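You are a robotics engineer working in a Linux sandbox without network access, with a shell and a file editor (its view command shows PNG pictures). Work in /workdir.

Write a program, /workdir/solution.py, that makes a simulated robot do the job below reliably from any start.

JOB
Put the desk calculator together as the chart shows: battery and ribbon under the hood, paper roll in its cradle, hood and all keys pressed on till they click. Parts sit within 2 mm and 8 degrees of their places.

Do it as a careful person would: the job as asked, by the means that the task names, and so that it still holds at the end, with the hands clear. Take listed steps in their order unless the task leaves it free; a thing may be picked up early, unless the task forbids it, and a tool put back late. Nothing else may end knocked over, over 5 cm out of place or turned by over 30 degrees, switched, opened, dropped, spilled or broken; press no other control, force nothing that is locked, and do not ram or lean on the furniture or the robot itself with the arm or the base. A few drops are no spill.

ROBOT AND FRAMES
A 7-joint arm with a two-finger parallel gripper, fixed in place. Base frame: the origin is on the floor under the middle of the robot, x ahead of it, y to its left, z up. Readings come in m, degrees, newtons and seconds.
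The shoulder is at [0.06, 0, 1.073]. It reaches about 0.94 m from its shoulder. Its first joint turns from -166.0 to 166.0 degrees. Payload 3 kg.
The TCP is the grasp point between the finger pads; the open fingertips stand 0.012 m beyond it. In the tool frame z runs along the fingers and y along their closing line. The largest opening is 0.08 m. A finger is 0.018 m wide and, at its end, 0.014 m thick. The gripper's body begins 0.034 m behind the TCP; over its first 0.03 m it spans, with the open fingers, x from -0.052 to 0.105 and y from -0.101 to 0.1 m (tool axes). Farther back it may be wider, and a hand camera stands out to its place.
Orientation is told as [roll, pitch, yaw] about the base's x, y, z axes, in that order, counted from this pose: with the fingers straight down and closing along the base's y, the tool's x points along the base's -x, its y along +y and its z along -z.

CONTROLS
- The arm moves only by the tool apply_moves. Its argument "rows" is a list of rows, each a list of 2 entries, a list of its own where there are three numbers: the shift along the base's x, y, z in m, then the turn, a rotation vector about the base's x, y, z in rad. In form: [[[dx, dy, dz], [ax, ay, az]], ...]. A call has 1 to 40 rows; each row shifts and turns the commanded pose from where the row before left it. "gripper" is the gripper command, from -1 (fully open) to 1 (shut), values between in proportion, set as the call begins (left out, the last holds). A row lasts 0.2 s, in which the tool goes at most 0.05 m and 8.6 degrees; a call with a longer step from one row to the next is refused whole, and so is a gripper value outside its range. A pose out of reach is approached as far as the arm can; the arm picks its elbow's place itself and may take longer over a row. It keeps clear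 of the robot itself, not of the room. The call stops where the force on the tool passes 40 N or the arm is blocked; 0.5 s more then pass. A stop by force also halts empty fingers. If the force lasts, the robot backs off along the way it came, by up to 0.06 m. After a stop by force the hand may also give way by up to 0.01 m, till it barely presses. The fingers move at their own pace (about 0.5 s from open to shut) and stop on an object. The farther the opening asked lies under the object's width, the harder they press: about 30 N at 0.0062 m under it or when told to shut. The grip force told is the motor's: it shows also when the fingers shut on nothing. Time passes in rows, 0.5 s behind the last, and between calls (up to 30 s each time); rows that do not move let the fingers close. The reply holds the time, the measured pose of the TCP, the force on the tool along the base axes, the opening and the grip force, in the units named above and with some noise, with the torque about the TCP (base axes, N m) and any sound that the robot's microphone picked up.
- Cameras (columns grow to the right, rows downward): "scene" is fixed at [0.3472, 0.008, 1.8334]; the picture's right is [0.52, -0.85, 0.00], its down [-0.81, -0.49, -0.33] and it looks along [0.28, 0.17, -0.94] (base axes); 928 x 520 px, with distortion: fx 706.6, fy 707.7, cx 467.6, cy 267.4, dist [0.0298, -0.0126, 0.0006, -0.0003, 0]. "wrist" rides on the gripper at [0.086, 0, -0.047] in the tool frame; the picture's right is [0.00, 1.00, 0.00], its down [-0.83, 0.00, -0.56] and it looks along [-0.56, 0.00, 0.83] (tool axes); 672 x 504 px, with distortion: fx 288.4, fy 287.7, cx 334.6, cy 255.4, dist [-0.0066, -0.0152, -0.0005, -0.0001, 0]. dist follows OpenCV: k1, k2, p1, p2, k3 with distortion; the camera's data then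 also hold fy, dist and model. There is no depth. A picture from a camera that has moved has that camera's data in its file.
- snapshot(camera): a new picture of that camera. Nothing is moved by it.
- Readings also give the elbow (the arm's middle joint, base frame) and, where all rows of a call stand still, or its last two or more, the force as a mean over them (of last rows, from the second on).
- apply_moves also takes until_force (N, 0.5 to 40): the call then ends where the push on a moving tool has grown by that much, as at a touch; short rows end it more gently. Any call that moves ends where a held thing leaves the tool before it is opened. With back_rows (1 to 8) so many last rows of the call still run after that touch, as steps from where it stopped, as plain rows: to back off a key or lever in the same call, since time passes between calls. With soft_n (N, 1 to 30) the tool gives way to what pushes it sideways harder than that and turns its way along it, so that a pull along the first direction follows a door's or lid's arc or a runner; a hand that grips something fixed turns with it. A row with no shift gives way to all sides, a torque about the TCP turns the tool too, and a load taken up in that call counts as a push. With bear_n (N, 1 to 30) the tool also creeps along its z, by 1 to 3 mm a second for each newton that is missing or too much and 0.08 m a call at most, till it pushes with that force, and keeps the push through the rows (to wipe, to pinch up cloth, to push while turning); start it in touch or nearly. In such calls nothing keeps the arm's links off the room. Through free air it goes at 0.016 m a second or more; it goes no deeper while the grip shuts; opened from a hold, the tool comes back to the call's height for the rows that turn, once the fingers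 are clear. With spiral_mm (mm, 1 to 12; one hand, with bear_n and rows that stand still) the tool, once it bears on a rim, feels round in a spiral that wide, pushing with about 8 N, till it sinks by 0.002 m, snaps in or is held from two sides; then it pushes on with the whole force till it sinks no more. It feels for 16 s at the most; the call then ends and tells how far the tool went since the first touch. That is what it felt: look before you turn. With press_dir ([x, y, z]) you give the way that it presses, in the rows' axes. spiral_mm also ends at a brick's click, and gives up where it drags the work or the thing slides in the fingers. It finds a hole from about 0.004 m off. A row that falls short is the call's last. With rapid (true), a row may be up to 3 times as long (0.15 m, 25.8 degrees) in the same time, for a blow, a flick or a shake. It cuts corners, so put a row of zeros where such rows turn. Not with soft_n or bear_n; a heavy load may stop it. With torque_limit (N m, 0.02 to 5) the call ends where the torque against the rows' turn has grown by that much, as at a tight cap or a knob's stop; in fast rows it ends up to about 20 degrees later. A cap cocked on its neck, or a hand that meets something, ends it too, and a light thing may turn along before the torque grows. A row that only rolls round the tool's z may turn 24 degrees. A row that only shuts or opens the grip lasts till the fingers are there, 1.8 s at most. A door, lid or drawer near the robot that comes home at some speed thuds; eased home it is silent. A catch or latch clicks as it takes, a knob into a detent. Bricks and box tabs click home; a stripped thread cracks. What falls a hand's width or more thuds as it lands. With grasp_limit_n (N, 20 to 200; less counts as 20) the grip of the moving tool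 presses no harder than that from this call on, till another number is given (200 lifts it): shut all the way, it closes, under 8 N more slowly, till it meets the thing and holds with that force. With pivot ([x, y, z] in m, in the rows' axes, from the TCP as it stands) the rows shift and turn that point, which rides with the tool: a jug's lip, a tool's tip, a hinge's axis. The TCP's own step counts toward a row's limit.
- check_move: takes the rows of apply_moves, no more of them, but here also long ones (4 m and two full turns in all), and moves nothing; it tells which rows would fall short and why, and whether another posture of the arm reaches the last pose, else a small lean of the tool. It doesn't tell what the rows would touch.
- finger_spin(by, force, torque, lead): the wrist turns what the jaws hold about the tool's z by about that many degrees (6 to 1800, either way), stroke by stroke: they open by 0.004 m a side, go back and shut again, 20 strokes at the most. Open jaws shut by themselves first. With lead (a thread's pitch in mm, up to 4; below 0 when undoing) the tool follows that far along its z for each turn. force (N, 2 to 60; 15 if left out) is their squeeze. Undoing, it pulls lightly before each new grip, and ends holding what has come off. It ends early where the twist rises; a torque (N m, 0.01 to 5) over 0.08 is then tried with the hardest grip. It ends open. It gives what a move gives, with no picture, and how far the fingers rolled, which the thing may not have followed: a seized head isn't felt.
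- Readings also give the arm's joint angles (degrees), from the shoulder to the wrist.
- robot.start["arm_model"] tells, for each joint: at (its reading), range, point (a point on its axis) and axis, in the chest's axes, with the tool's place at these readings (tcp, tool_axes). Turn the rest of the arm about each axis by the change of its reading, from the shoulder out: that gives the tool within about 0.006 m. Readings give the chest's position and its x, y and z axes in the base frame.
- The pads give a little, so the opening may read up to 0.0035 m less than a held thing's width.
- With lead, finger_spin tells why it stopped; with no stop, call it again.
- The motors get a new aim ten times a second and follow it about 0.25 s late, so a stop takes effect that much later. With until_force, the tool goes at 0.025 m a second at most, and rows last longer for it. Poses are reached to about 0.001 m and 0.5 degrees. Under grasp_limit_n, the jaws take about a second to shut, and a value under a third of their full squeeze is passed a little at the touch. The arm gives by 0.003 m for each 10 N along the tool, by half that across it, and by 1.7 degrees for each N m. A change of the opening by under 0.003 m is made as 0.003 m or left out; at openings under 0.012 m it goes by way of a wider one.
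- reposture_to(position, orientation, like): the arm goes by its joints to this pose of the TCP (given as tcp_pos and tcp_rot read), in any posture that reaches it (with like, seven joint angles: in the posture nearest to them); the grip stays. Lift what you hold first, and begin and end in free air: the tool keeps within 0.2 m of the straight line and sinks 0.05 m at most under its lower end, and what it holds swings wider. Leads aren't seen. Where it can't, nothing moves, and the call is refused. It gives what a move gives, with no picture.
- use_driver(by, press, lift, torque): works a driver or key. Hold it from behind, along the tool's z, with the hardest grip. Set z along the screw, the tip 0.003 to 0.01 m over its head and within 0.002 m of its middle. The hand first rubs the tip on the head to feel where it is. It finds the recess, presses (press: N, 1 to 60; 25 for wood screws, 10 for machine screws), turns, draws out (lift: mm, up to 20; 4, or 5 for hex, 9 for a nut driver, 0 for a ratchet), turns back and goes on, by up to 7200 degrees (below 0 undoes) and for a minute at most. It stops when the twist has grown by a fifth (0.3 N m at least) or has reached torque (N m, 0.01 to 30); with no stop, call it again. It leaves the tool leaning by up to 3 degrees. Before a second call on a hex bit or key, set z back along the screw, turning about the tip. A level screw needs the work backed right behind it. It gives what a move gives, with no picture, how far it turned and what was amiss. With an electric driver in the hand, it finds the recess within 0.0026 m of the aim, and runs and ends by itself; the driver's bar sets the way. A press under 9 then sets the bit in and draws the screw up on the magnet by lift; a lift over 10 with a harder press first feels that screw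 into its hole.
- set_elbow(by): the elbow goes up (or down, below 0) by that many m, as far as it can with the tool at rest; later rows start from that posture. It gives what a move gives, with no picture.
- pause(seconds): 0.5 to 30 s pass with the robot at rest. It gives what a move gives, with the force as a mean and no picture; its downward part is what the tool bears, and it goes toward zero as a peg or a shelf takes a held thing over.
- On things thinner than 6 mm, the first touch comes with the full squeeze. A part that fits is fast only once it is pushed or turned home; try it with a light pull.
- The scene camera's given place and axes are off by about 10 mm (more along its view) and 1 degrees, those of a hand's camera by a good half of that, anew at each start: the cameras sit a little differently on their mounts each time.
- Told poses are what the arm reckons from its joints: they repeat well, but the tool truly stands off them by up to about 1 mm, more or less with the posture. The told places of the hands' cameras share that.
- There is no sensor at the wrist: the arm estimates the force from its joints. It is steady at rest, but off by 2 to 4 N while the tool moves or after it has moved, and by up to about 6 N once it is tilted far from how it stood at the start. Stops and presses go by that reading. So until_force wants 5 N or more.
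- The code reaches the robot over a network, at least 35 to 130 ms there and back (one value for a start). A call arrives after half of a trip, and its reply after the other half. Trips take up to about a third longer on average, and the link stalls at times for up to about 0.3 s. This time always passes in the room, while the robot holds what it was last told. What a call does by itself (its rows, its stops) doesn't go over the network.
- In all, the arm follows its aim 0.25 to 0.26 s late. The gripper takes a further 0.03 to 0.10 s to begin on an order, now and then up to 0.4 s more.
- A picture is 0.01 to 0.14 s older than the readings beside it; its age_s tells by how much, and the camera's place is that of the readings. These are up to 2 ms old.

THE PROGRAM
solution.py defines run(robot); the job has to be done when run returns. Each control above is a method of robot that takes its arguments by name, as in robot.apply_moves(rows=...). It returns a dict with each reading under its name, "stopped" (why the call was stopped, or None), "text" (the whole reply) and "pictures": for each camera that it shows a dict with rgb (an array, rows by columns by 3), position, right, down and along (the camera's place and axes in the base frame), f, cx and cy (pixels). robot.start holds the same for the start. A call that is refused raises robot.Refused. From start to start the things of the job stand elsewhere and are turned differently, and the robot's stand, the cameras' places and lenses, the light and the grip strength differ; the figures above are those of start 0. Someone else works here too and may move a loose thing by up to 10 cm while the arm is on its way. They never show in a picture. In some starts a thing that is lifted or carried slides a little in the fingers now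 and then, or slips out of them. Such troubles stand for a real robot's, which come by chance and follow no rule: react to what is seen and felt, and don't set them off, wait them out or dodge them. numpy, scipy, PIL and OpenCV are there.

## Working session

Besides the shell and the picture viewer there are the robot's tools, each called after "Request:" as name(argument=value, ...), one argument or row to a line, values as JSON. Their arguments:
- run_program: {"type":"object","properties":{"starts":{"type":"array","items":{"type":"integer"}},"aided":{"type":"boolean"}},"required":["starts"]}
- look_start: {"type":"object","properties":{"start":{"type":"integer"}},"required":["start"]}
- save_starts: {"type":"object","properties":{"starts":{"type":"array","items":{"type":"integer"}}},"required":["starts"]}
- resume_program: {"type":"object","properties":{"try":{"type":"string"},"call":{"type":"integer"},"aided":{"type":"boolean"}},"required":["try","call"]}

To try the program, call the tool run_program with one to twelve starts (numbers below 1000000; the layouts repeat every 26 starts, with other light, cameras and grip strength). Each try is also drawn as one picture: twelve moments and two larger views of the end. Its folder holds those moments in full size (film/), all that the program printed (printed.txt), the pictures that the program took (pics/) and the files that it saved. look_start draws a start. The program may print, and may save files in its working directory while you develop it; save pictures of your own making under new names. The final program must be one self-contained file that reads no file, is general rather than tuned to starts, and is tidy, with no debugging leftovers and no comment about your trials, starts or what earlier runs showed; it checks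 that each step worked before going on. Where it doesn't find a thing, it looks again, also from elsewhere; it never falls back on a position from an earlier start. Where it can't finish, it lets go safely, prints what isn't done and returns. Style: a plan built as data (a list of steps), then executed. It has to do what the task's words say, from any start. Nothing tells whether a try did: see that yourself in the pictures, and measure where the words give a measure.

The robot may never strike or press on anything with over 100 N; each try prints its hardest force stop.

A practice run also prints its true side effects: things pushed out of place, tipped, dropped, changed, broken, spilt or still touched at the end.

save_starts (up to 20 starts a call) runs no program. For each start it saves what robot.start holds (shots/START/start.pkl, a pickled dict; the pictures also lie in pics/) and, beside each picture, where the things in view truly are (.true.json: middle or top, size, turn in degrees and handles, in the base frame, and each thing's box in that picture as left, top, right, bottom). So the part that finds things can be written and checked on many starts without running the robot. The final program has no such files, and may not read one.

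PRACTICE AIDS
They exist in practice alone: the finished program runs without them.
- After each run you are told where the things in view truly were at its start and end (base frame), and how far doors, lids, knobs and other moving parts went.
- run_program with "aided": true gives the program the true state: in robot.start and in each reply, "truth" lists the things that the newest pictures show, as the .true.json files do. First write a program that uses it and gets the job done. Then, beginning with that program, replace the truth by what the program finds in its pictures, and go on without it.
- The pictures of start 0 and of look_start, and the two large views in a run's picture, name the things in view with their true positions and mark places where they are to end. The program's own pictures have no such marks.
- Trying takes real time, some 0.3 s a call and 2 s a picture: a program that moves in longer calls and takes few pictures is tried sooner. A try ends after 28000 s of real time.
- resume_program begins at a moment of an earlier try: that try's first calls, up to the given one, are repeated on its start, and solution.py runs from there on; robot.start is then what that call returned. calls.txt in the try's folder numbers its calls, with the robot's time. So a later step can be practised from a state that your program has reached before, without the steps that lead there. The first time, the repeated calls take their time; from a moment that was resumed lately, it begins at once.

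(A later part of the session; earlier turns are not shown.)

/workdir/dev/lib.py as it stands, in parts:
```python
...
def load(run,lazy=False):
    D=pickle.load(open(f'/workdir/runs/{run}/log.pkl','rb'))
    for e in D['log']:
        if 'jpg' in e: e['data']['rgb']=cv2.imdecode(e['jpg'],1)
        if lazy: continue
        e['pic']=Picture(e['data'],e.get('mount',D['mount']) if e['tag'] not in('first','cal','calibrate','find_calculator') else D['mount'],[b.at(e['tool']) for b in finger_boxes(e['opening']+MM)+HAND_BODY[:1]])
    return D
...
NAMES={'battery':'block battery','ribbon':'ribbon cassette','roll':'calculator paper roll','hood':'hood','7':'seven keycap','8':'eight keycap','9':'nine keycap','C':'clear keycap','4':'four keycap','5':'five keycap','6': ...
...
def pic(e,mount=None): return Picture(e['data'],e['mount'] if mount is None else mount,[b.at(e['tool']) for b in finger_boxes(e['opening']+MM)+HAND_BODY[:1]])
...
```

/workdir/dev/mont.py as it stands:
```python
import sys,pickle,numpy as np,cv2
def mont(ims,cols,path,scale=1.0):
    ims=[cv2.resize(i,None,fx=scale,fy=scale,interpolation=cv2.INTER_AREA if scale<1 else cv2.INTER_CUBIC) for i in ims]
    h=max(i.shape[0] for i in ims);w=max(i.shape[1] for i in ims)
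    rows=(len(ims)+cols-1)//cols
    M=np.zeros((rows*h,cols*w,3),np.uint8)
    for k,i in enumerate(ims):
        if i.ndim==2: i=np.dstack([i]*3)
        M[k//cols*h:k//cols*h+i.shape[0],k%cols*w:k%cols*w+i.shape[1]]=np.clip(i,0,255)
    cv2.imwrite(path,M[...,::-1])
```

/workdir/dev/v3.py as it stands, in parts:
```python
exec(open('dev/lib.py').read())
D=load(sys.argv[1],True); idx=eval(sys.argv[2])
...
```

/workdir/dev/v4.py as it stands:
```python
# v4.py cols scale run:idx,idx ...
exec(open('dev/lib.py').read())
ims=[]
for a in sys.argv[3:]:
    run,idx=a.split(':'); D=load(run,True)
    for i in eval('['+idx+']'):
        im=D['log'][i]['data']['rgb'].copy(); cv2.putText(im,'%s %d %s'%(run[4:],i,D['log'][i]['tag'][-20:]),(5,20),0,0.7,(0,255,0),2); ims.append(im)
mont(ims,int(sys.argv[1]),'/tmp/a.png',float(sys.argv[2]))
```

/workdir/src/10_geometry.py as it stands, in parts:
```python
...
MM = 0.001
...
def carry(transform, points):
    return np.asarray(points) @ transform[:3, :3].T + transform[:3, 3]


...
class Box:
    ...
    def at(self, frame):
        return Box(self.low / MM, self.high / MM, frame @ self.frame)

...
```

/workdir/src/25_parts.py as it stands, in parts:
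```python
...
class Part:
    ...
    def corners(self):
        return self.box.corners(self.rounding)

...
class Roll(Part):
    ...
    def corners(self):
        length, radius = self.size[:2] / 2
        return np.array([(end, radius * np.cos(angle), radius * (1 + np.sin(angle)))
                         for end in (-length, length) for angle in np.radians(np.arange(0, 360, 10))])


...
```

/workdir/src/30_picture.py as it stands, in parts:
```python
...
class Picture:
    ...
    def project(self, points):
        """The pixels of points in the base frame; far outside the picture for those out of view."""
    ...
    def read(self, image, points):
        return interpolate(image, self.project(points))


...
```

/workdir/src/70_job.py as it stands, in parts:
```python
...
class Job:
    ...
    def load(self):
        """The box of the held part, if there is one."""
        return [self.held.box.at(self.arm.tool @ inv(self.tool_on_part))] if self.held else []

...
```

Request:
run_program(
  starts=[15,16,17,18],
  aided=true,
)

```text
start 15: the program ran to its end; ended at 462 s after 250 calls; force stops 0; side effects: none; picture: runs/017_start15/film.png
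truly, at the start (base frame, m): desk calculator middle [0.615, 0.247, 0.813], turned -45.0 degrees; block battery middle [0.711, 0.051, 0.789], turned 39.0 degrees; ribbon cassette middle [0.804, 0.172, 0.789], turned -142.0 degrees; calculator paper roll middle [0.393, 0.52, 0.802], turned -56.0 degrees; seven keycap middle [0.314, 0.454, 0.787], turned -9.0 degrees; eight keycap middle [0.817, 0.033, 0.787], turned 164.0 degrees; nine keycap middle [0.492, 0.451, 0.787], turned -176.0 degrees; clear keycap middle [0.461, 0.308, 0.787], turned 108.0 degrees; four keycap middle [0.84, 0.075, 0.787], turned 72.0 degrees; five keycap middle [0.333, 0.388, 0.787], turned 129.0 degrees; six keycap middle [0.756, -0.039, 0.787], turned -54.0 degrees; subtotal keycap middle [0.816, -0.099, 0.787], turned -75.0 degrees; one keycap middle [0.51, 0.386, 0.787], turned -141.0 degrees; two keycap middle [0.914, 0.071, 0.787], turned -73.0 degrees; three keycap middle [0.404, 0.295, 0.787], turned 85.0 degrees; add keycap middle [0.546, 0.466, 0.787], turned -109.0 degrees
truly, at the end (base frame, m): desk calculator middle [0.615, 0.247, 0.813], turned -45.0 degrees; block battery middle [0.806, 0.168, 0.789], turned 30.0 degrees; ribbon cassette middle [0.687, 0.347, 0.795], turned -127.0 degrees; calculator paper roll middle [0.709, 0.247, 0.842], turned 135.0 degrees; seven keycap middle [0.314, 0.454, 0.787], turned -9.0 degrees; eight keycap middle [0.581, 0.333, 0.829], turned 4.0 degrees; nine keycap middle [0.492, 0.451, 0.787], turned -176.0 degrees; clear keycap middle [0.461, 0.308, 0.787], turned 108.0 degrees; four keycap middle [0.502, 0.304, 0.789], turned 125.0 degrees; five keycap middle [0.333, 0.388, 0.787], turned 129.0 degrees; subtotal keycap middle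 [0.562, 0.209, 0.825], turned 42.0 degrees; one keycap middle [0.51, 0.386, 0.787], turned -141.0 degrees; two keycap middle [0.538, 0.265, 0.826], turned -131.0 degrees; three keycap middle [0.404, 0.295, 0.787], turned 85.0 degrees; add keycap middle [0.496, 0.246, 0.825], turned -95.0 degrees; zero keycap middle [0.643, 0.256, 0.823], turned -24.0 degrees
seated keys 0

start 16: the program ran to its end; ended at 1217 s after 685 calls; force stops 0; side effects: dc subtotal on the floor; picture: runs/017_start16/film.png
truly, at the start (base frame, m): desk calculator middle [0.544, 0.318, 0.813], turned -45.0 degrees; block battery middle [0.734, 0.239, 0.789], turned 59.0 degrees; ribbon cassette middle [0.832, -0.047, 0.789], turned 141.0 degrees; calculator paper roll middle [0.325, 0.574, 0.802], turned -110.0 degrees; seven keycap middle [0.263, 0.446, 0.787], turned -41.0 degrees; eight keycap middle [0.594, 0.136, 0.787], turned -113.0 degrees; nine keycap middle [0.353, 0.641, 0.787], turned 95.0 degrees; clear keycap middle [0.394, 0.548, 0.787], turned 63.0 degrees; four keycap middle [0.769, 0.101, 0.787], turned 25.0 degrees; five keycap middle [0.467, 0.521, 0.787], turned 138.0 degrees; six keycap middle [0.643, 0.092, 0.787], turned 147.0 degrees; subtotal keycap middle [0.722, 0.096, 0.787], turned 139.0 degrees; one keycap middle [0.381, 0.476, 0.787], turned -52.0 degrees; two keycap middle [0.777, 0.156, 0.787], turned 25.0 degrees; three keycap middle [0.391, 0.416, 0.787], turned 22.0 degrees; add keycap middle [0.441, 0.454, 0.787], turned -155.0 degrees
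truly, at the end (base frame, m): desk calculator middle [0.545, 0.318, 0.813], turned -45.0 degrees; block battery middle [0.598, 0.462, 0.793], turned 5.0 degrees; ribbon cassette middle [0.648, 0.225, 0.795], turned 101.0 degrees; calculator paper roll middle [0.638, 0.318, 0.842], turned 135.0 degrees; seven keycap middle [0.559, 0.298, 0.825], turned -84.0 degrees; nine keycap middle [0.53, 0.337, 0.828], turned -45.0 degrees; clear keycap middle [0.549, 0.318, 0.828], turned -45.0 degrees; four keycap middle [0.769, 0.181, 0.789], turned -94.0 degrees; five keycap middle [0.601, 0.295, 0.826], turned 135.0 degrees; six keycap middle [0.456, 0.289, 0.842], turned -131.0 degrees; subtotal keycap middle [0.323, 0.356, 0.007], turned -59.0 degrees; one keycap middle [0.45, 0.337, 0.828], turned -45.0 degrees; two keycap middle [0.47, 0.318, 0.828], turned -45.0 degrees; three keycap middle [0.111, 0.174, 0.055], turned -35.0 degrees; add keycap middle [0.5, 0.268, 0.828], turned -44.0 degrees; zero keycap middle [0.441, 0.308, 0.828], turned -45.0 degrees
seated keys 7
hood: parts could not be found
hood: parts could not be found
hood: parts could not be found
hood: parts could not be found

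start 17: the program ran to its end; ended at 930 s after 510 calls; force stops 0; side effects: none; picture: runs/017_start17/film.png
truly, at the start (base frame, m): desk calculator middle [0.544, 0.389, 0.813], turned -45.0 degrees; block battery middle [0.642, 0.221, 0.789], turned -11.0 degrees; ribbon cassette middle [0.744, 0.183, 0.789], turned 59.0 degrees; calculator paper roll middle [0.282, 0.647, 0.802], turned -78.0 degrees; seven keycap middle [0.396, 0.576, 0.787], turned 74.0 degrees; eight keycap middle [0.866, 0.194, 0.787], turned 34.0 degrees; nine keycap middle [0.51, 0.545, 0.787], turned 129.0 degrees; clear keycap middle [0.371, 0.629, 0.787], turned -75.0 degrees; four keycap middle [0.448, 0.304, 0.787], turned 155.0 degrees; five keycap middle [0.462, 0.601, 0.787], turned 84.0 degrees; six keycap middle [0.825, 0.236, 0.787], turned 152.0 degrees; subtotal keycap middle [0.621, 0.152, 0.787], turned -95.0 degrees; one keycap middle [0.31, 0.566, 0.787], turned 21.0 degrees; two keycap middle [0.729, 0.122, 0.787], turned -42.0 degrees; three keycap middle [0.224, 0.575, 0.787], turned -37.0 degrees; add keycap middle [0.341, 0.52, 0.787], turned 17.0 degrees
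truly, at the end (base frame, m): desk calculator middle [0.544, 0.389, 0.813], turned -45.0 degrees; block battery middle [0.613, 0.491, 0.815], turned 135.0 degrees; ribbon cassette middle [0.616, 0.387, 0.837], turned -34.0 degrees; calculator paper roll middle [0.212, 0.688, 0.803], turned 32.0 degrees; seven keycap middle [0.396, 0.576, 0.787], turned 74.0 degrees; eight keycap middle [0.53, 0.295, 0.852], turned -157.0 degrees; nine keycap middle [0.417, 0.553, 0.787], turned -36.0 degrees; clear keycap middle [0.371, 0.629, 0.787], turned -75.0 degrees; four keycap middle [0.499, 0.231, 0.787], turned -171.0 degrees; five keycap middle [0.462, 0.601, 0.787], turned 84.0 degrees; six keycap middle [0.429, 0.487, 0.789], turned 125.0 degrees; subtotal keycap middle [0.621, 0.152, 0.787], turned -95.0 degrees; one keycap middle [0.569, 0.394, 0.823], turned 116.0 degrees; two keycap middle [0.538, 0.429, 0.823], turned 165.0 degrees; three keycap middle [0.545, 0.358, 0.823], turned 46.0 degrees; add keycap middle [0.34, 0.52, 0.787], turned 15.0 degrees
seated keys 0
roll: parts could not be found
roll: parts could not be found
roll: parts could not be found
roll: parts could not be found

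start 18: the program ran to its end; ended at 799 s after 459 calls; force stops 0; side effects: dc five on the floor; picture: runs/017_start18/film.png
truly, at the start (base frame, m): desk calculator middle [0.403, 0.53, 0.813], turned -45.0 degrees; block battery middle [0.593, 0.44, 0.789], turned -31.0 degrees; ribbon cassette middle [0.647, 0.372, 0.789], turned -10.0 degrees; calculator paper roll middle [0.203, 0.808, 0.802], turned 60.0 degrees; seven keycap middle [0.138, 0.65, 0.787], turned 32.0 degrees; eight keycap middle [0.505, 0.407, 0.787], turned 1.0 degrees; nine keycap middle [0.374, 0.688, 0.787], turned -138.0 degrees; clear keycap middle [0.34, 0.744, 0.787], turned 95.0 degrees; four keycap middle [0.725, 0.297, 0.787], turned -85.0 degrees; five keycap middle [0.253, 0.718, 0.787], turned 103.0 degrees; six keycap middle [0.541, 0.302, 0.787], turned 105.0 degrees; subtotal keycap middle [0.527, 0.442, 0.787], turned 64.0 degrees; one keycap middle [0.169, 0.691, 0.787], turned -173.0 degrees; two keycap middle [0.46, 0.315, 0.787], turned 164.0 degrees; three keycap middle [0.293, 0.778, 0.787], turned 166.0 degrees; add keycap middle [0.211, 0.646, 0.787], turned 55.0 degrees
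truly, at the end (base frame, m): desk calculator middle [0.402, 0.529, 0.813], turned -45.0 degrees; block battery middle [0.519, 0.401, 0.789], turned 38.0 degrees; ribbon cassette middle [0.569, 0.466, 0.789], turned -171.0 degrees; calculator paper roll middle [0.495, 0.53, 0.842], turned 135.0 degrees; seven keycap middle [0.261, 0.687, 0.789], turned 30.0 degrees; eight keycap middle [0.385, 0.44, 0.849], turned 9.0 degrees; nine keycap middle [0.387, 0.548, 0.828], turned -46.0 degrees; clear keycap middle [0.407, 0.529, 0.828], turned -44.0 degrees; four keycap middle [0.37, 0.594, 0.823], turned 44.0 degrees; six keycap middle [0.357, 0.538, 0.828], turned -55.0 degrees; subtotal keycap middle [0.391, 0.578, 0.825], turned -46.0 degrees; one keycap middle [0.308, 0.548, 0.828], turned -48.0 degrees; two keycap middle [0.328, 0.528, 0.828], turned -44.0 degrees; three keycap middle [0.425, 0.514, 0.823], turned -49.0 degrees; add keycap middle [0.358, 0.479, 0.828], turned -45.0 degrees; zero keycap middle [0.298, 0.518, 0.828], turned -45.0 degrees
seated keys 7
hood: a move was stopped: stopped in row 5: the held thing left the tool; the commanded pose is now the measured one
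hood: the hood does not go in
ADD: the ADD slid in the fingers
```

```bash
cd /workdir && grep -n "notice\|install\|TROUBLE ins\|plan_grip" runs/017_start16/dev.txt | head -12 | cut -c1-200; echo; grep -n "notice\|install\|TROUBLE ins\|plan_grip" runs/017_start17/dev.txt | head -14| cut -c1-200; echo; sed -n '/install:hood/,/install:roll/p' runs/017_start18/dev.txt | cut -c1-160 | head -60
```

```text
49:     -> notice ribbon:0.96 battery:0.94 0:0.98 1:0.88 ADD:0.93 8:0.93 3:0.85 ST:0.86 2:0.93 C:0.92 6:0.91 5:0.94 roll:1.00 4:0.92 9:0.93 00:0.91
72:     -> notice ribbon:0.94 battery:0.97 0:0.92 ST:0.89 3:0.91 00:0.84 1:0.89 7:0.89 8:0.83 5:0.92 4:0.92 C:0.97 2:0.94 ADD:0.93 6:0.79 9:0.83 roll:0.89
95:     -> notice ribbon:0.98 0:0.96 C:0.96 8:0.93 7:0.79 1:0.90 5:0.89 ADD:0.89 ST:0.93 battery:0.95 3:0.94 4:0.89 00:0.87 2:0.95 9:0.94 6:0.89 roll:0.93
96: install:hood real 148
125:     -> notice ribbon:0.96 battery:0.93 2:0.93 ST:0.83 C:0.87 0:0.98 ADD:0.96 8:0.89 3:0.97 4:0.91 6:0.93 5:0.96 roll:1.00 1:0.94 9:0.93 00:0.92
150:     -> notice ribbon:0.93 0:0.90 battery:0.97 5:0.92 4:0.92 C:0.95 1:0.93 2:0.94 7:0.90 ST:0.87 8:0.82 00:0.83 3:0.89 6:0.82 ADD:0.94 9:0.83 roll:0.89
173:     -> notice ribbon:0.97 C:0.98 0:0.97 7:0.79 3:0.96 1:0.91 4:0.92 8:0.94 5:0.87 6:0.84 00:0.83 ST:0.94 2:0.93 battery:0.96 9:0.93 ADD:0.88 roll:0.93
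178:     TROUBLE install:hood parts could not be found
181: install:hood real 289
210:     -> notice ribbon:0.96 battery:0.92 C:0.90 2:0.91 0:0.97 5:0.92 ADD:0.94 4:0.91 9:0.92 1:0.93 ST:0.85 6:0.94 roll:0.99 3:0.97 00:0.91 8:0.91
235:     -> notice ribbon:0.89 7:0.89 8:0.87 1:0.92 2:0.90 0:0.91 ST:0.89 3:0.90 battery:0.97 5:0.93 C:0.94 4:0.94 6:0.85 ADD:0.93 00:0.81 9:0.84 roll:0.86
258:     -> notice ribbon:0.97 0:0.98 ST:0.94 7:0.81 C:0.98 8:0.93 4:0.93 3:0.95 battery:0.96 1:0.91 2:0.94 00:0.86 ADD:0.90 6:0.86 9:0.95 roll:0.94 5:0.85

49:     -> notice ribbon:0.94 0:0.96 8:0.96 hood:0.91 C:0.94 00:0.88 2:0.88 ADD:0.90 5:0.96 9:0.87 6:0.93 3:0.92 ST:0.92 1:0.92 7:0.94 battery:0.94 4:0.98 roll:0.94
50: install:hood real 69
53:     -> plan_grip ('[0.00 0.00 24.70 | 0.0 0.0 90.0]', True, 63)
56:     -> notice hood:0.98 ribbon:0.98 2:0.77 battery:0.94
87: install:roll real 110
90:     -> plan_grip ('[0.00 0.00 41.00 | 0.0 0.0 90.0]', True, 69)
93:     -> notice roll:1.00 3:0.85 1:0.83 ADD:0.94
100:     -> plan_grip ('[0.00 0.00 41.00 | 0.0 0.0 -90.0]', True, 69)
103:     -> notice C:0.91 7:0.86 00:0.82 5:0.95 1:0.88 ADD:0.96
107:     -> notice C:0.99 3:0.96 7:0.97 1:0.95 00:0.88 5:0.97
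110:     -> notice 3:0.81 00:0.87 1:0.83 C:0.98 5:0.90 ADD:0.95 7:0.80
113:     -> notice 3:0.91 1:0.93 C:0.99
139:     -> notice ribbon:0.95 00:0.91 C:0.97 0:0.96 8:0.98 ADD:0.89 5:0.96 2:0.89 7:0.96 6:0.92 1:0.92 battery:0.93 ST:0.93 3:0.83 9:0.89 4:0.96
164:     -> notice ribbon:0.96 2:0.80 ADD:0.84 0:0.94 8:0.88 battery:0.91 3:0.92 00:0.81 1:0.87 5:0.99 7:0.97 4:0.87 6:0.87 ST:0.94

 install:hood real 71
  pick:hood real 71
   approach:hood real 71
     -> plan_grip ('[0.00 0.00 24.70 | 0.0 0.0 -90.0]', True, 63)
   #42 t68 n10 op63  [326.33 -54.76 124.54 | -0.3 -0.1 121.5] e(0.2 -0.2 0.4) w62.9 F(0 1 -1) q(27 -1 -51)  
   #43 look 19
     -> notice hood:1.00 ribbon:0.97 0:0.87 4:0.91 2:0.82 6:0.95 battery:0.93
   #44 t71 n5   [339.15 -75.55 63.34 | -0.3 -0.1 121.5] e(-0.1 0.3 -0.1) w62.9 F(0 1 -1) q(27 -3 -54)  
   #45 look 20
     -> examine ('hood', 0.86, '[0.46 0.17 0.12 | 0.3 -0.2 -0.3]')
     -> examine ('hood', 0.85, '[0.15 0.03 0.04 | 0.1 -0.1 -0.0]')
   #46 t72 n1   [339.22 -75.48 50.24 | 0.2 0.1 121.5] e(0.4 0.6 -0.3) w62.9 F(-0 1 -2) q(27 -3 -54)  
   #47 t74 n8  uf [339.22 -75.76 24.24 | 0.2 0.1 121.5] e(0.4 0.3 -0.3) w62.9 F(-0 1 -1) q(26 -2 -54)  
   #48 t76 n1 op0  [339.22 -75.76 24.24 | 0.2 0.1 121.5] e(0.4 0.4 -0.3) w50.9 F(-0 1 -1) q(26 -2 -54)  
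     -> pick [-0.00 -0.11 24.40 | 0.0 0.0 -90.0] from [590.30 238.51 779.30 | 0.1 -0.2 166.7]
  insert:hood real 87
   #49 t77 n23   [289.40 -69.05 52.44 | -0.2 0.2 148.0] e(224.4 -28.9 -31.0) w0.0 F(-0 1 -0) q(25 4 -72)  stopped in row 5: the held thing left the tool; the co
     TROUBLE insert:hood a move was stopped: stopped in row 5: the held thing left the tool; the commanded pose is now the measured one
     TROUBLE install:hood a move was stopped: stopped in row 5: the held thing left the tool; the commanded pose is now the measured one
 recover real 88
  find:hood real 88
   #50 t80 n12 op80  [289.12 -68.90 179.74 | 0.1 0.0 73.7] e(-0.3 0.1 -0.3) w79.9 F(-0 1 -0) q(35 -6 -1)  
   #51 look 21
     -> notice ribbon:0.96 0:0.85 6:0.95 ST:0.91 hood:0.94 battery:0.96 4:0.89 8:0.97 2:0.97
 install:hood real 92
  pick:hood real 92
   approach:hood real 92
     -> plan_grip ('[0.00 0.00 24.70 | 0.0 0.0 90.0]', True, 63)
   #52 t84 n11 op63  [296.52 -49.64 124.84 | 0.1 0.2 135.9] e(0.0 -0.3 0.2) w62.9 F(1 0 -0) q(27 2 -61)  
   #53 look 22
     -> notice hood:0.92 ribbon:0.91 2:0.89 8:0.93 4:0.94 ST:0.91 6:0.93 battery:0.94
   #54 t88 n5   [314.59 -66.36 63.74 | 0.1 0.2 135.9] e(0.0 -0.3 -0.3) w62.9 F(0 1 -1) q(27 0 -64)  
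   #55 look 23
     -> examine ('hood', 0.76, '[-0.46 0.17 -0.58 | -0.0 0.0 0.1]')
     -> examine ('hood', 0.9, '[-0.18 0.02 -0.09 | 0.0 0.1 -0.2]')
   #56 t89 n1   [315.02 -66.36 50.44 | -0.2 -0.3 136.4] e(0.9 -0.1 -0.1) w62.9 F(-0 1 0) q(26 0 -65)  
   #57 t91 n8  uf [314.45 -66.22 24.04 | -0.1 -0.2 136.3] e(0.3 0.0 -0.5) w62.9 F(2 1 0) q(26 1 -64)  
   #58 t92 n1 op0  [314.45 -66.22 24.04 | -0.2 -0.2 136.3] e(0.4 -0.0 -0.5) w50.9 F(2 1 1) q(26 1 -64)  
     -> pick [-0.00 -0.23 24.23 | 0.0 0.0 90.0] from [579.64 262.92 779.27 | 0.0 0.0 1.4]
  insert:hood real 104
   #59 t96 n16   [65.13 -40.47 82.94 | 0.2 -0.2 90.3] e(0.1 -0.2 -0.3) w50.6 F(-0 1 -1) q(56 -4 4)  
   #60 look 24
     -> fit_part ('[-1.09 2.70 -2.90 | 1.4 -0.0 0.7]', 0.5, 0.03)
     -> fit_calculator ('[0.06 -0.66 -0.14 | -0.0 0.0 0.1]', 0.89, 51)
   #61 t97 n1   [65.09 -39.95 72.60 | 0.2 -0.2 90.2] e(0.1 0.3 0.4) w50.6 F(-1 0 -0) q(56 -4 4)  
   #62 t99 n9  uf [65.24 -39.67 65.70 | -0.2 -0.0 90.1] e(0.2 0.6 4.5) w50.6 F(0 -1 6) q(56 -4 4)  
   #63 t105 n3  spiral [65.38 -39.81 65.90 | -0.1 0.2 89.6] e(0.4 0.5 4.7) w50.6 F(0 0 5) q(55 -4 5)  stopped in row 3: it sank and bears again, or is held from
   #64 t106 n2   [65.31 -39.88 65.90 | -0.1 0.2 89.6] e(-0.1 -0.1 -0.0) w50.6 F(-0 2 1) q(55 -4 5)  
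     TROUBLE insert:hood the hood does not go in
     TROUBLE install:hood the hood does not go in
 recover real 123
   #65 t107 n2   [65.30 -39.89 95.40 | -0.2 0.3 89.6] e(-0.1 -0.1 -0.5) w50.6 F(2 0 1) q(55 -4 5)  
  set_down real 124
   #66 t111 n17   [345.43 -64.96 35.92 | -0.0 0.2 135.7] e(0.1 0.3 -0.4) w50.6 F(0 1 -1) q(23 1 -66)  
   #67 t113 n8  uf [345.51 -64.60 28.42 | -0.0 0.1 136.3] e(0.2 0.7 4.6) w50.6 F(-1 1 1) q(24 -0 -68)  TOUCH  7: the force on the tool changed by
   #68 t114 n1 op61  [345.51 -64.60 28.42 | -0.0 0.1 136.3] e(0.2 0.6 0.0) w60.7 F(0 1 -0) q(24 -0 -68)  
   #69 t115 n3   [345.00 -64.96 68.52 | -0.0 0.1 136.3] e(-0.3 0.3 0.1) w60.7 F(-0 1 -1) q(24 0 -68)  
 install:hood real 133
  pick:hood real 133
   approach:hood real 133
```

```bash
cd /workdir && python3 - <<'EOF'
import pickle
for r,n in (('017_start16','hood'),('017_start17','roll')):
    D=pickle.load(open(f'runs/{r}/log.pkl','rb'))
    last=None
    for i,e in enumerate(D['log'][:45]):
        for t in e['truth'] or []:
            if n in t['name'] and (t['centre'],t['yaw'])!=last: print(r,i,e['tag'],t); last=(t['centre'],t['yaw'])
EOF
python3 dev/v4.py 3 0.9 017_start16:15,16,17 017_start17:24,25,27
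```

```text
017_start17 0 find_calculator {'name': 'calculator paper roll', 'centre': [0.282, 0.647, 0.802], 'size': [0.057, 0.045, 0.045], 'yaw': -78.0, 'tilt': 0, 'foot_top_z': [0.78, 0.825]}
017_start17 24 install:roll/pick:roll/approach:roll {'name': 'calculator paper roll', 'centre': [0.212, 0.688, 0.803], 'size': [0.057, 0.045, 0.045], 'yaw': 32.0, 'tilt': 21, 'foot_top_z': [0.774, 0.832]}
```

View /tmp/a.png

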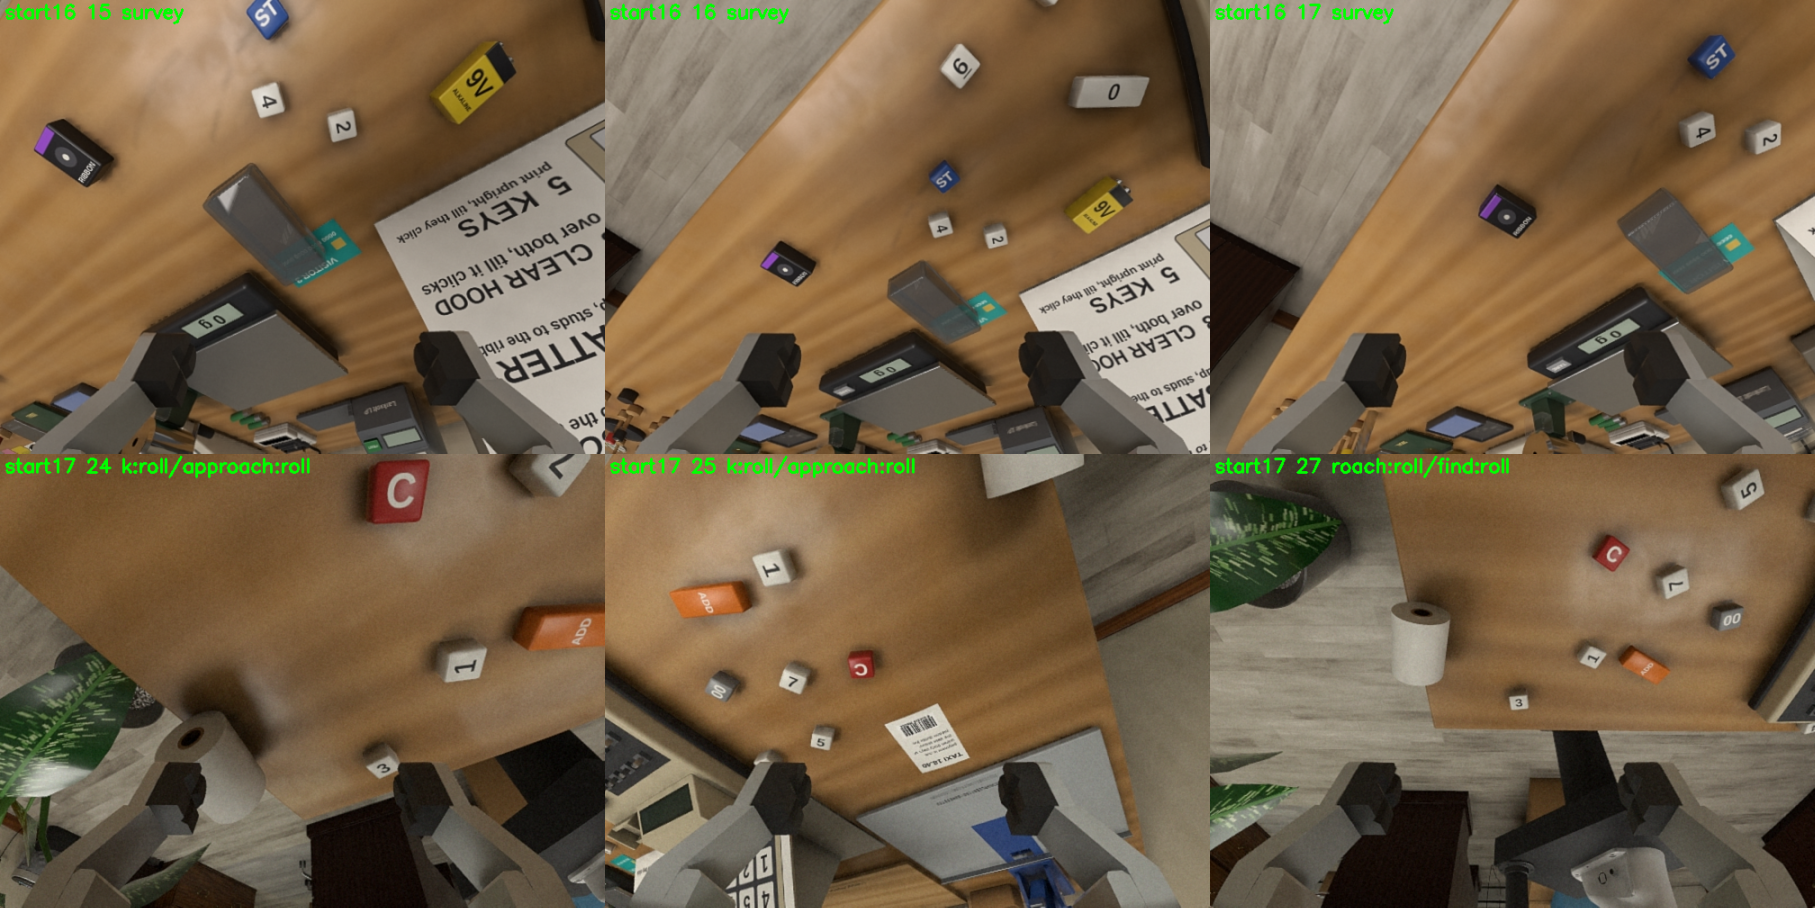

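```bash
cd /workdir && cat > dev/d1.py <<'EOF'
exec(open('dev/lib.py').read())
import os
S=[]
for run in ('017_start15','017_start16','017_start17','017_start18','016_start6','016_start11'):
    D=pickle.load(open(f'runs/{run}/log.pkl','rb')); L=D['log']
    if run[2]=='7':
        groups={}
        for i,e in enumerate(L):
            if e['tag'].startswith('drop:'): groups.setdefault(e['tag'][5:].split('/')[0],[]).append(i)
    else: groups={'0':[99,100,101]} if run[-1]=='6' else {'C':[55,56,57]}
    for n,idx in groups.items():
        t=[t for i in idx for t in L[i]['truth'] if t['name'].startswith(NAMES[n])]
        t=t[0] if t else None
        c=carry(inv(D['calc']),t['centre'])*1e3 if t else None
        p=carry(inv(D['calc']),L[idx[0]]['tool'][:3,3])*1e3
        print(len(S),run[4:],n,idx[0],'aim',p[:2].round(),'->',None if t is None else (c.round().tolist(),t['tilt']),len(L[idx[0]]['seated']))
        S.append(dict(run=run,name=n,log=[L[i] for i in idx],truth=t,calc=L[idx[0]]['calc'],chart=D['chart'],cal=L[1:8],mount=D['mount']))
pickle.dump(S,open('dev/strays.pkl','wb'))
ims=[]
for k,s in enumerate(S):
    if s['truth'] is None or s['truth']['centre'][2]<0.81: continue
    for e in s['log'][:2]:
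        e['data']['rgb']=cv2.imdecode(e['jpg'],1); P=pic(e); u,v=P.project(np.array(s['truth']['centre'])).astype(int)
        im=cv2.getRectSubPix(e['data']['rgb'],(110,110),(float(u),float(v))); im=cv2.resize(im,None,fx=2,fy=2,interpolation=cv2.INTER_CUBIC); cv2.putText(im,'%d %s'%(k,s['name']),(5,20),0,0.7,(0,255,0),2); ims.append(im)
mont(ims,8,'/tmp/a.png',1)
EOF
python3 dev/d1.py
```

```text
0 start15 0 34 aim [ 5. 10.] -> None 2
1 start15 00 40 aim [-85. -13.] -> None 2
2 start15 ST 46 aim [ 28. -53.] -> ([-12.0, -65.0, 45.0], 17) 2
3 start15 8 52 aim [-48.  30.] -> ([-86.0, 37.0, 49.0], 90) 2
4 start15 ADD 58 aim [-46. -78.] -> ([-85.0, -85.0, 45.0], 90) 2
5 start15 4 64 aim [-99. -67.] -> ([-121.0, -40.0, 9.0], 90) 2
6 start15 2 70 aim [-30. -45.] -> ([-68.0, -42.0, 46.0], 17) 2
7 start15 battery 76 aim [81. 36.] -> ([190.0, 79.0, 9.0], 180) 2
8 start15 ribbon 83 aim [-13.  89.] -> ([-21.0, 121.0, 15.0], 90) 2
9 start16 8 207 aim [-60.  19.] -> ([-113.0, 2.0, 8.0], 90) 8
10 start16 ST 213 aim [-17. -87.] -> ([-186.0, -131.0, -773.0], 180) 8
11 start16 5 219 aim [-0. 30.] -> ([48.0, 12.0, 49.0], 0) 8
12 start16 6 225 aim [-64. -55.] -> ([-48.0, -82.0, 61.0], 0) 8
13 start16 7 231 aim [ 10. -36.] -> ([23.0, -5.0, 44.0], 90) 8
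14 start16 4 237 aim [64. 54.] -> ([254.0, 61.0, 8.0], 90) 8
15 start16 3 243 aim [  23. -100.] -> ([-208.0, -409.0, -725.0], 90) 8
16 start16 battery 249 aim [-45.  75.] -> ([-65.0, 139.0, 12.0], 90) 8
17 start16 ribbon 255 aim [ 65. -38.] -> ([138.0, 6.0, 14.0], 90) 8
18 start17 6 163 aim [-95.  22.] -> ([-153.0, -12.0, 8.0], 90) 1
19 start17 9 169 aim [-90. -84.] -> ([-208.0, 26.0, 6.0], 180) 1
20 start17 8 175 aim [ 25. -60.] -> ([54.0, -77.0, 71.0], 90) 1
21 start17 4 181 aim [-21. -92.] -> ([78.0, -144.0, 6.0], 180) 1
22 start17 3 187 aim [-31.   2.] -> ([19.0, -15.0, 44.0], 11) 1
23 start17 1 193 aim [34. 26.] -> ([12.0, 21.0, 42.0], 0) 1
24 start17 2 199 aim [-5. 19.] -> ([-35.0, 24.0, 42.0], 0) 1
25 start17 battery 205 aim [-26.  89.] -> ([-25.0, 120.0, 34.0], 34) 1
26 start17 ribbon 211 aim [58. 77.] -> ([50.0, 49.0, 56.0], 16) 1
27 start18 4 70 aim [-56. -34.] -> ([-65.0, 25.0, 43.0], 180) 9
28 start18 3 76 aim [-4. 30.] -> ([28.0, 4.0, 43.0], 180) 9
29 start18 5 82 aim [-47. -96.] -> ([370.0, -751.0, -770.0], 90) 9
30 start18 7 88 aim [-94.  11.] -> ([-211.0, 13.0, 9.0], 90) 9
31 start18 ST 94 aim [ 23. -34.] -> ([-42.0, 27.0, 45.0], 90) 9
32 start18 8 100 aim [ 10. -91.] -> ([51.0, -76.0, 69.0], 0) 9
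33 start18 6 106 aim [-73. -11.] -> ([-38.0, -26.0, 48.0], 0) 9
34 start18 battery 114 aim [ 85. -43.] -> ([173.0, -9.0, 9.0], 180) 9
35 start18 ribbon 120 aim [83. 40.] -> ([164.0, 71.0, 9.0], 0) 9
36 start6 0 99 aim [217.   4.] -> None 16
37 start11 C 55 aim [-167.   95.] -> ([-188.0, 83.0, 9.0], 90) 7
```

View /tmp/a.png

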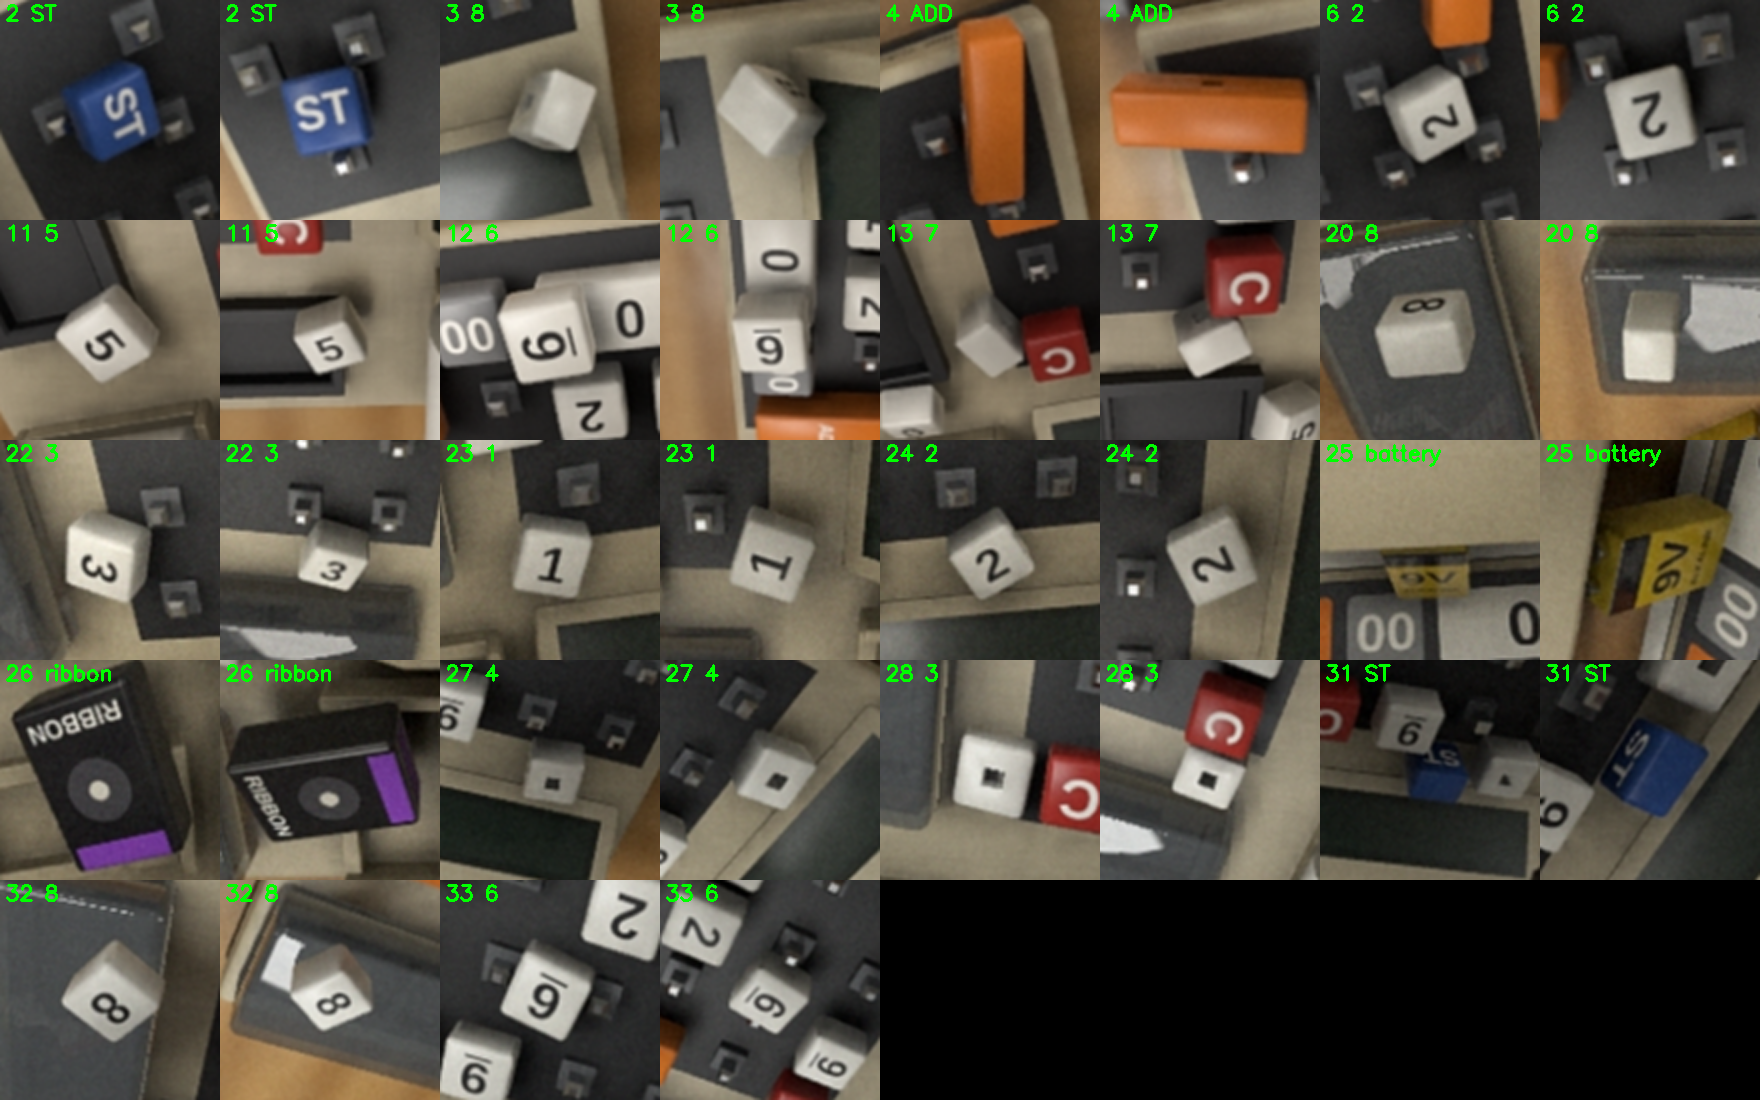

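```bash
cd /workdir && cat > dev/o1.py <<'EOF'
exec(open('dev/lib.py').read())
D=load('017_start15',True); C=D['calc']
def draw(im,P,box,col,k):
    c=box.at(C).corners(); uv=(P.project(c)*k+(k-1)/2)
    for i in range(8):
        for j in range(i):
            if bin(i^j).count('1')==1: cv2.line(im,tuple((uv[i]*16).astype(int)),tuple((uv[j]*16).astype(int)),col,1,cv2.LINE_AA,4)
BOX=eval(sys.argv[1]); ims=[]
for i in eval(sys.argv[2]):
    e=D['log'][i]; P=pic(e,D['mount']); k=3; im=cv2.resize(e['data']['rgb'],None,fx=k,fy=k,interpolation=cv2.INTER_CUBIC)
    for b in BOX: draw(im,P,b,(0,255,0),k)
    u,v=P.project(carry(C,np.array(eval(sys.argv[3]))*MM))*k
    ims.append(cv2.getRectSubPix(im,(900,640),(float(u),float(v))))
mont(ims,2,'/tmp/a.png',1)
EOF
python3 dev/o1.py "[DISPLAY,CRADLE,Box((-83,1,41),(-79,5,50)),Box((-86,-2,36),(-76,8,41)),Box((1,1,41),(5,5,50)),Box((-2,-2,36),(8,8,41))]" "[2,5,6,11]" "[-20,45,50]"
```

```text
(no output)
```

View /tmp/a.png

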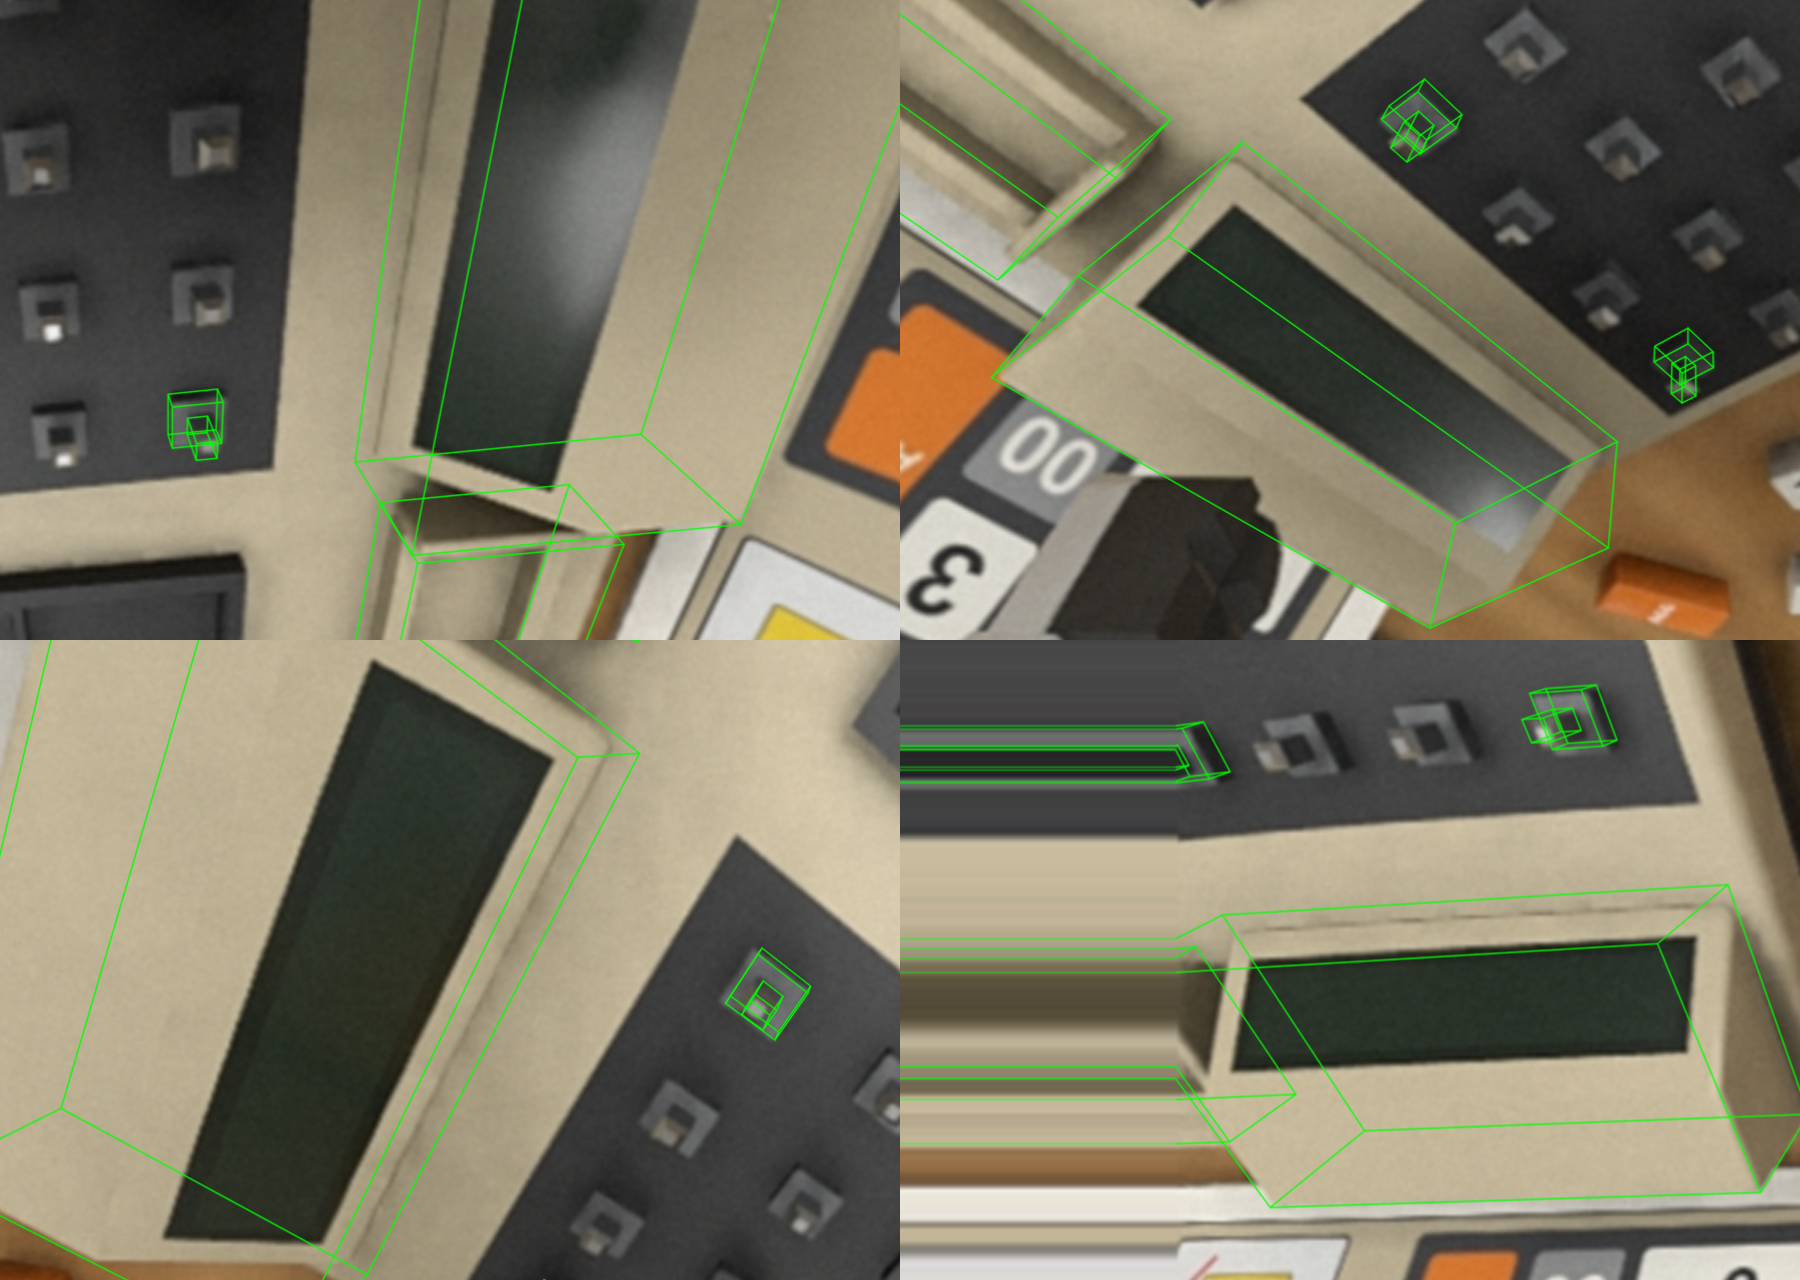

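```bash
cd /workdir && cat > /tmp/t.py <<'EOF'
exec(open('dev/lib.py').read())
D=load('017_start15',True); C=D['calc']; k=3
def px(i,off,uv):
    P=pic(D['log'][i],D['mount']); c=P.project(carry(C,np.array([-20,45,50])*MM))*k
    return P,(np.array(uv)-off-[449.5,319.5]+c-1)/k
def tri(obs):
    r=least_squares(lambda p:np.concatenate([P.project(carry(C,p*MM))-u for P,u in obs]),[0,50,50.]); print(r.x.round(1),np.abs(r.fun).max().round(1))
tri([px(2,(0,0),(413,446)),px(5,(900,0),(1235,206)),px(6,(0,640),(553,761)),px(11,(900,640),(1250,961))])
tri([px(2,(0,0),(552,491)),px(5,(900,0),(1138,303)),px(6,(0,640),(373,660)),px(11,(900,640),(1232,1071))])
tri([px(2,(0,0),(375,455)),px(5,(900,0),(1237,160)),px(6,(0,640),(610,745)),px(11,(900,640),(1228,935))])
EOF
python3 /tmp/t.py
```

```text
[12.3 46.4 42.5] 0.6
[12.5 64.6 59.8] 0.8
[18.3 41.6 37.7] 1.1
```

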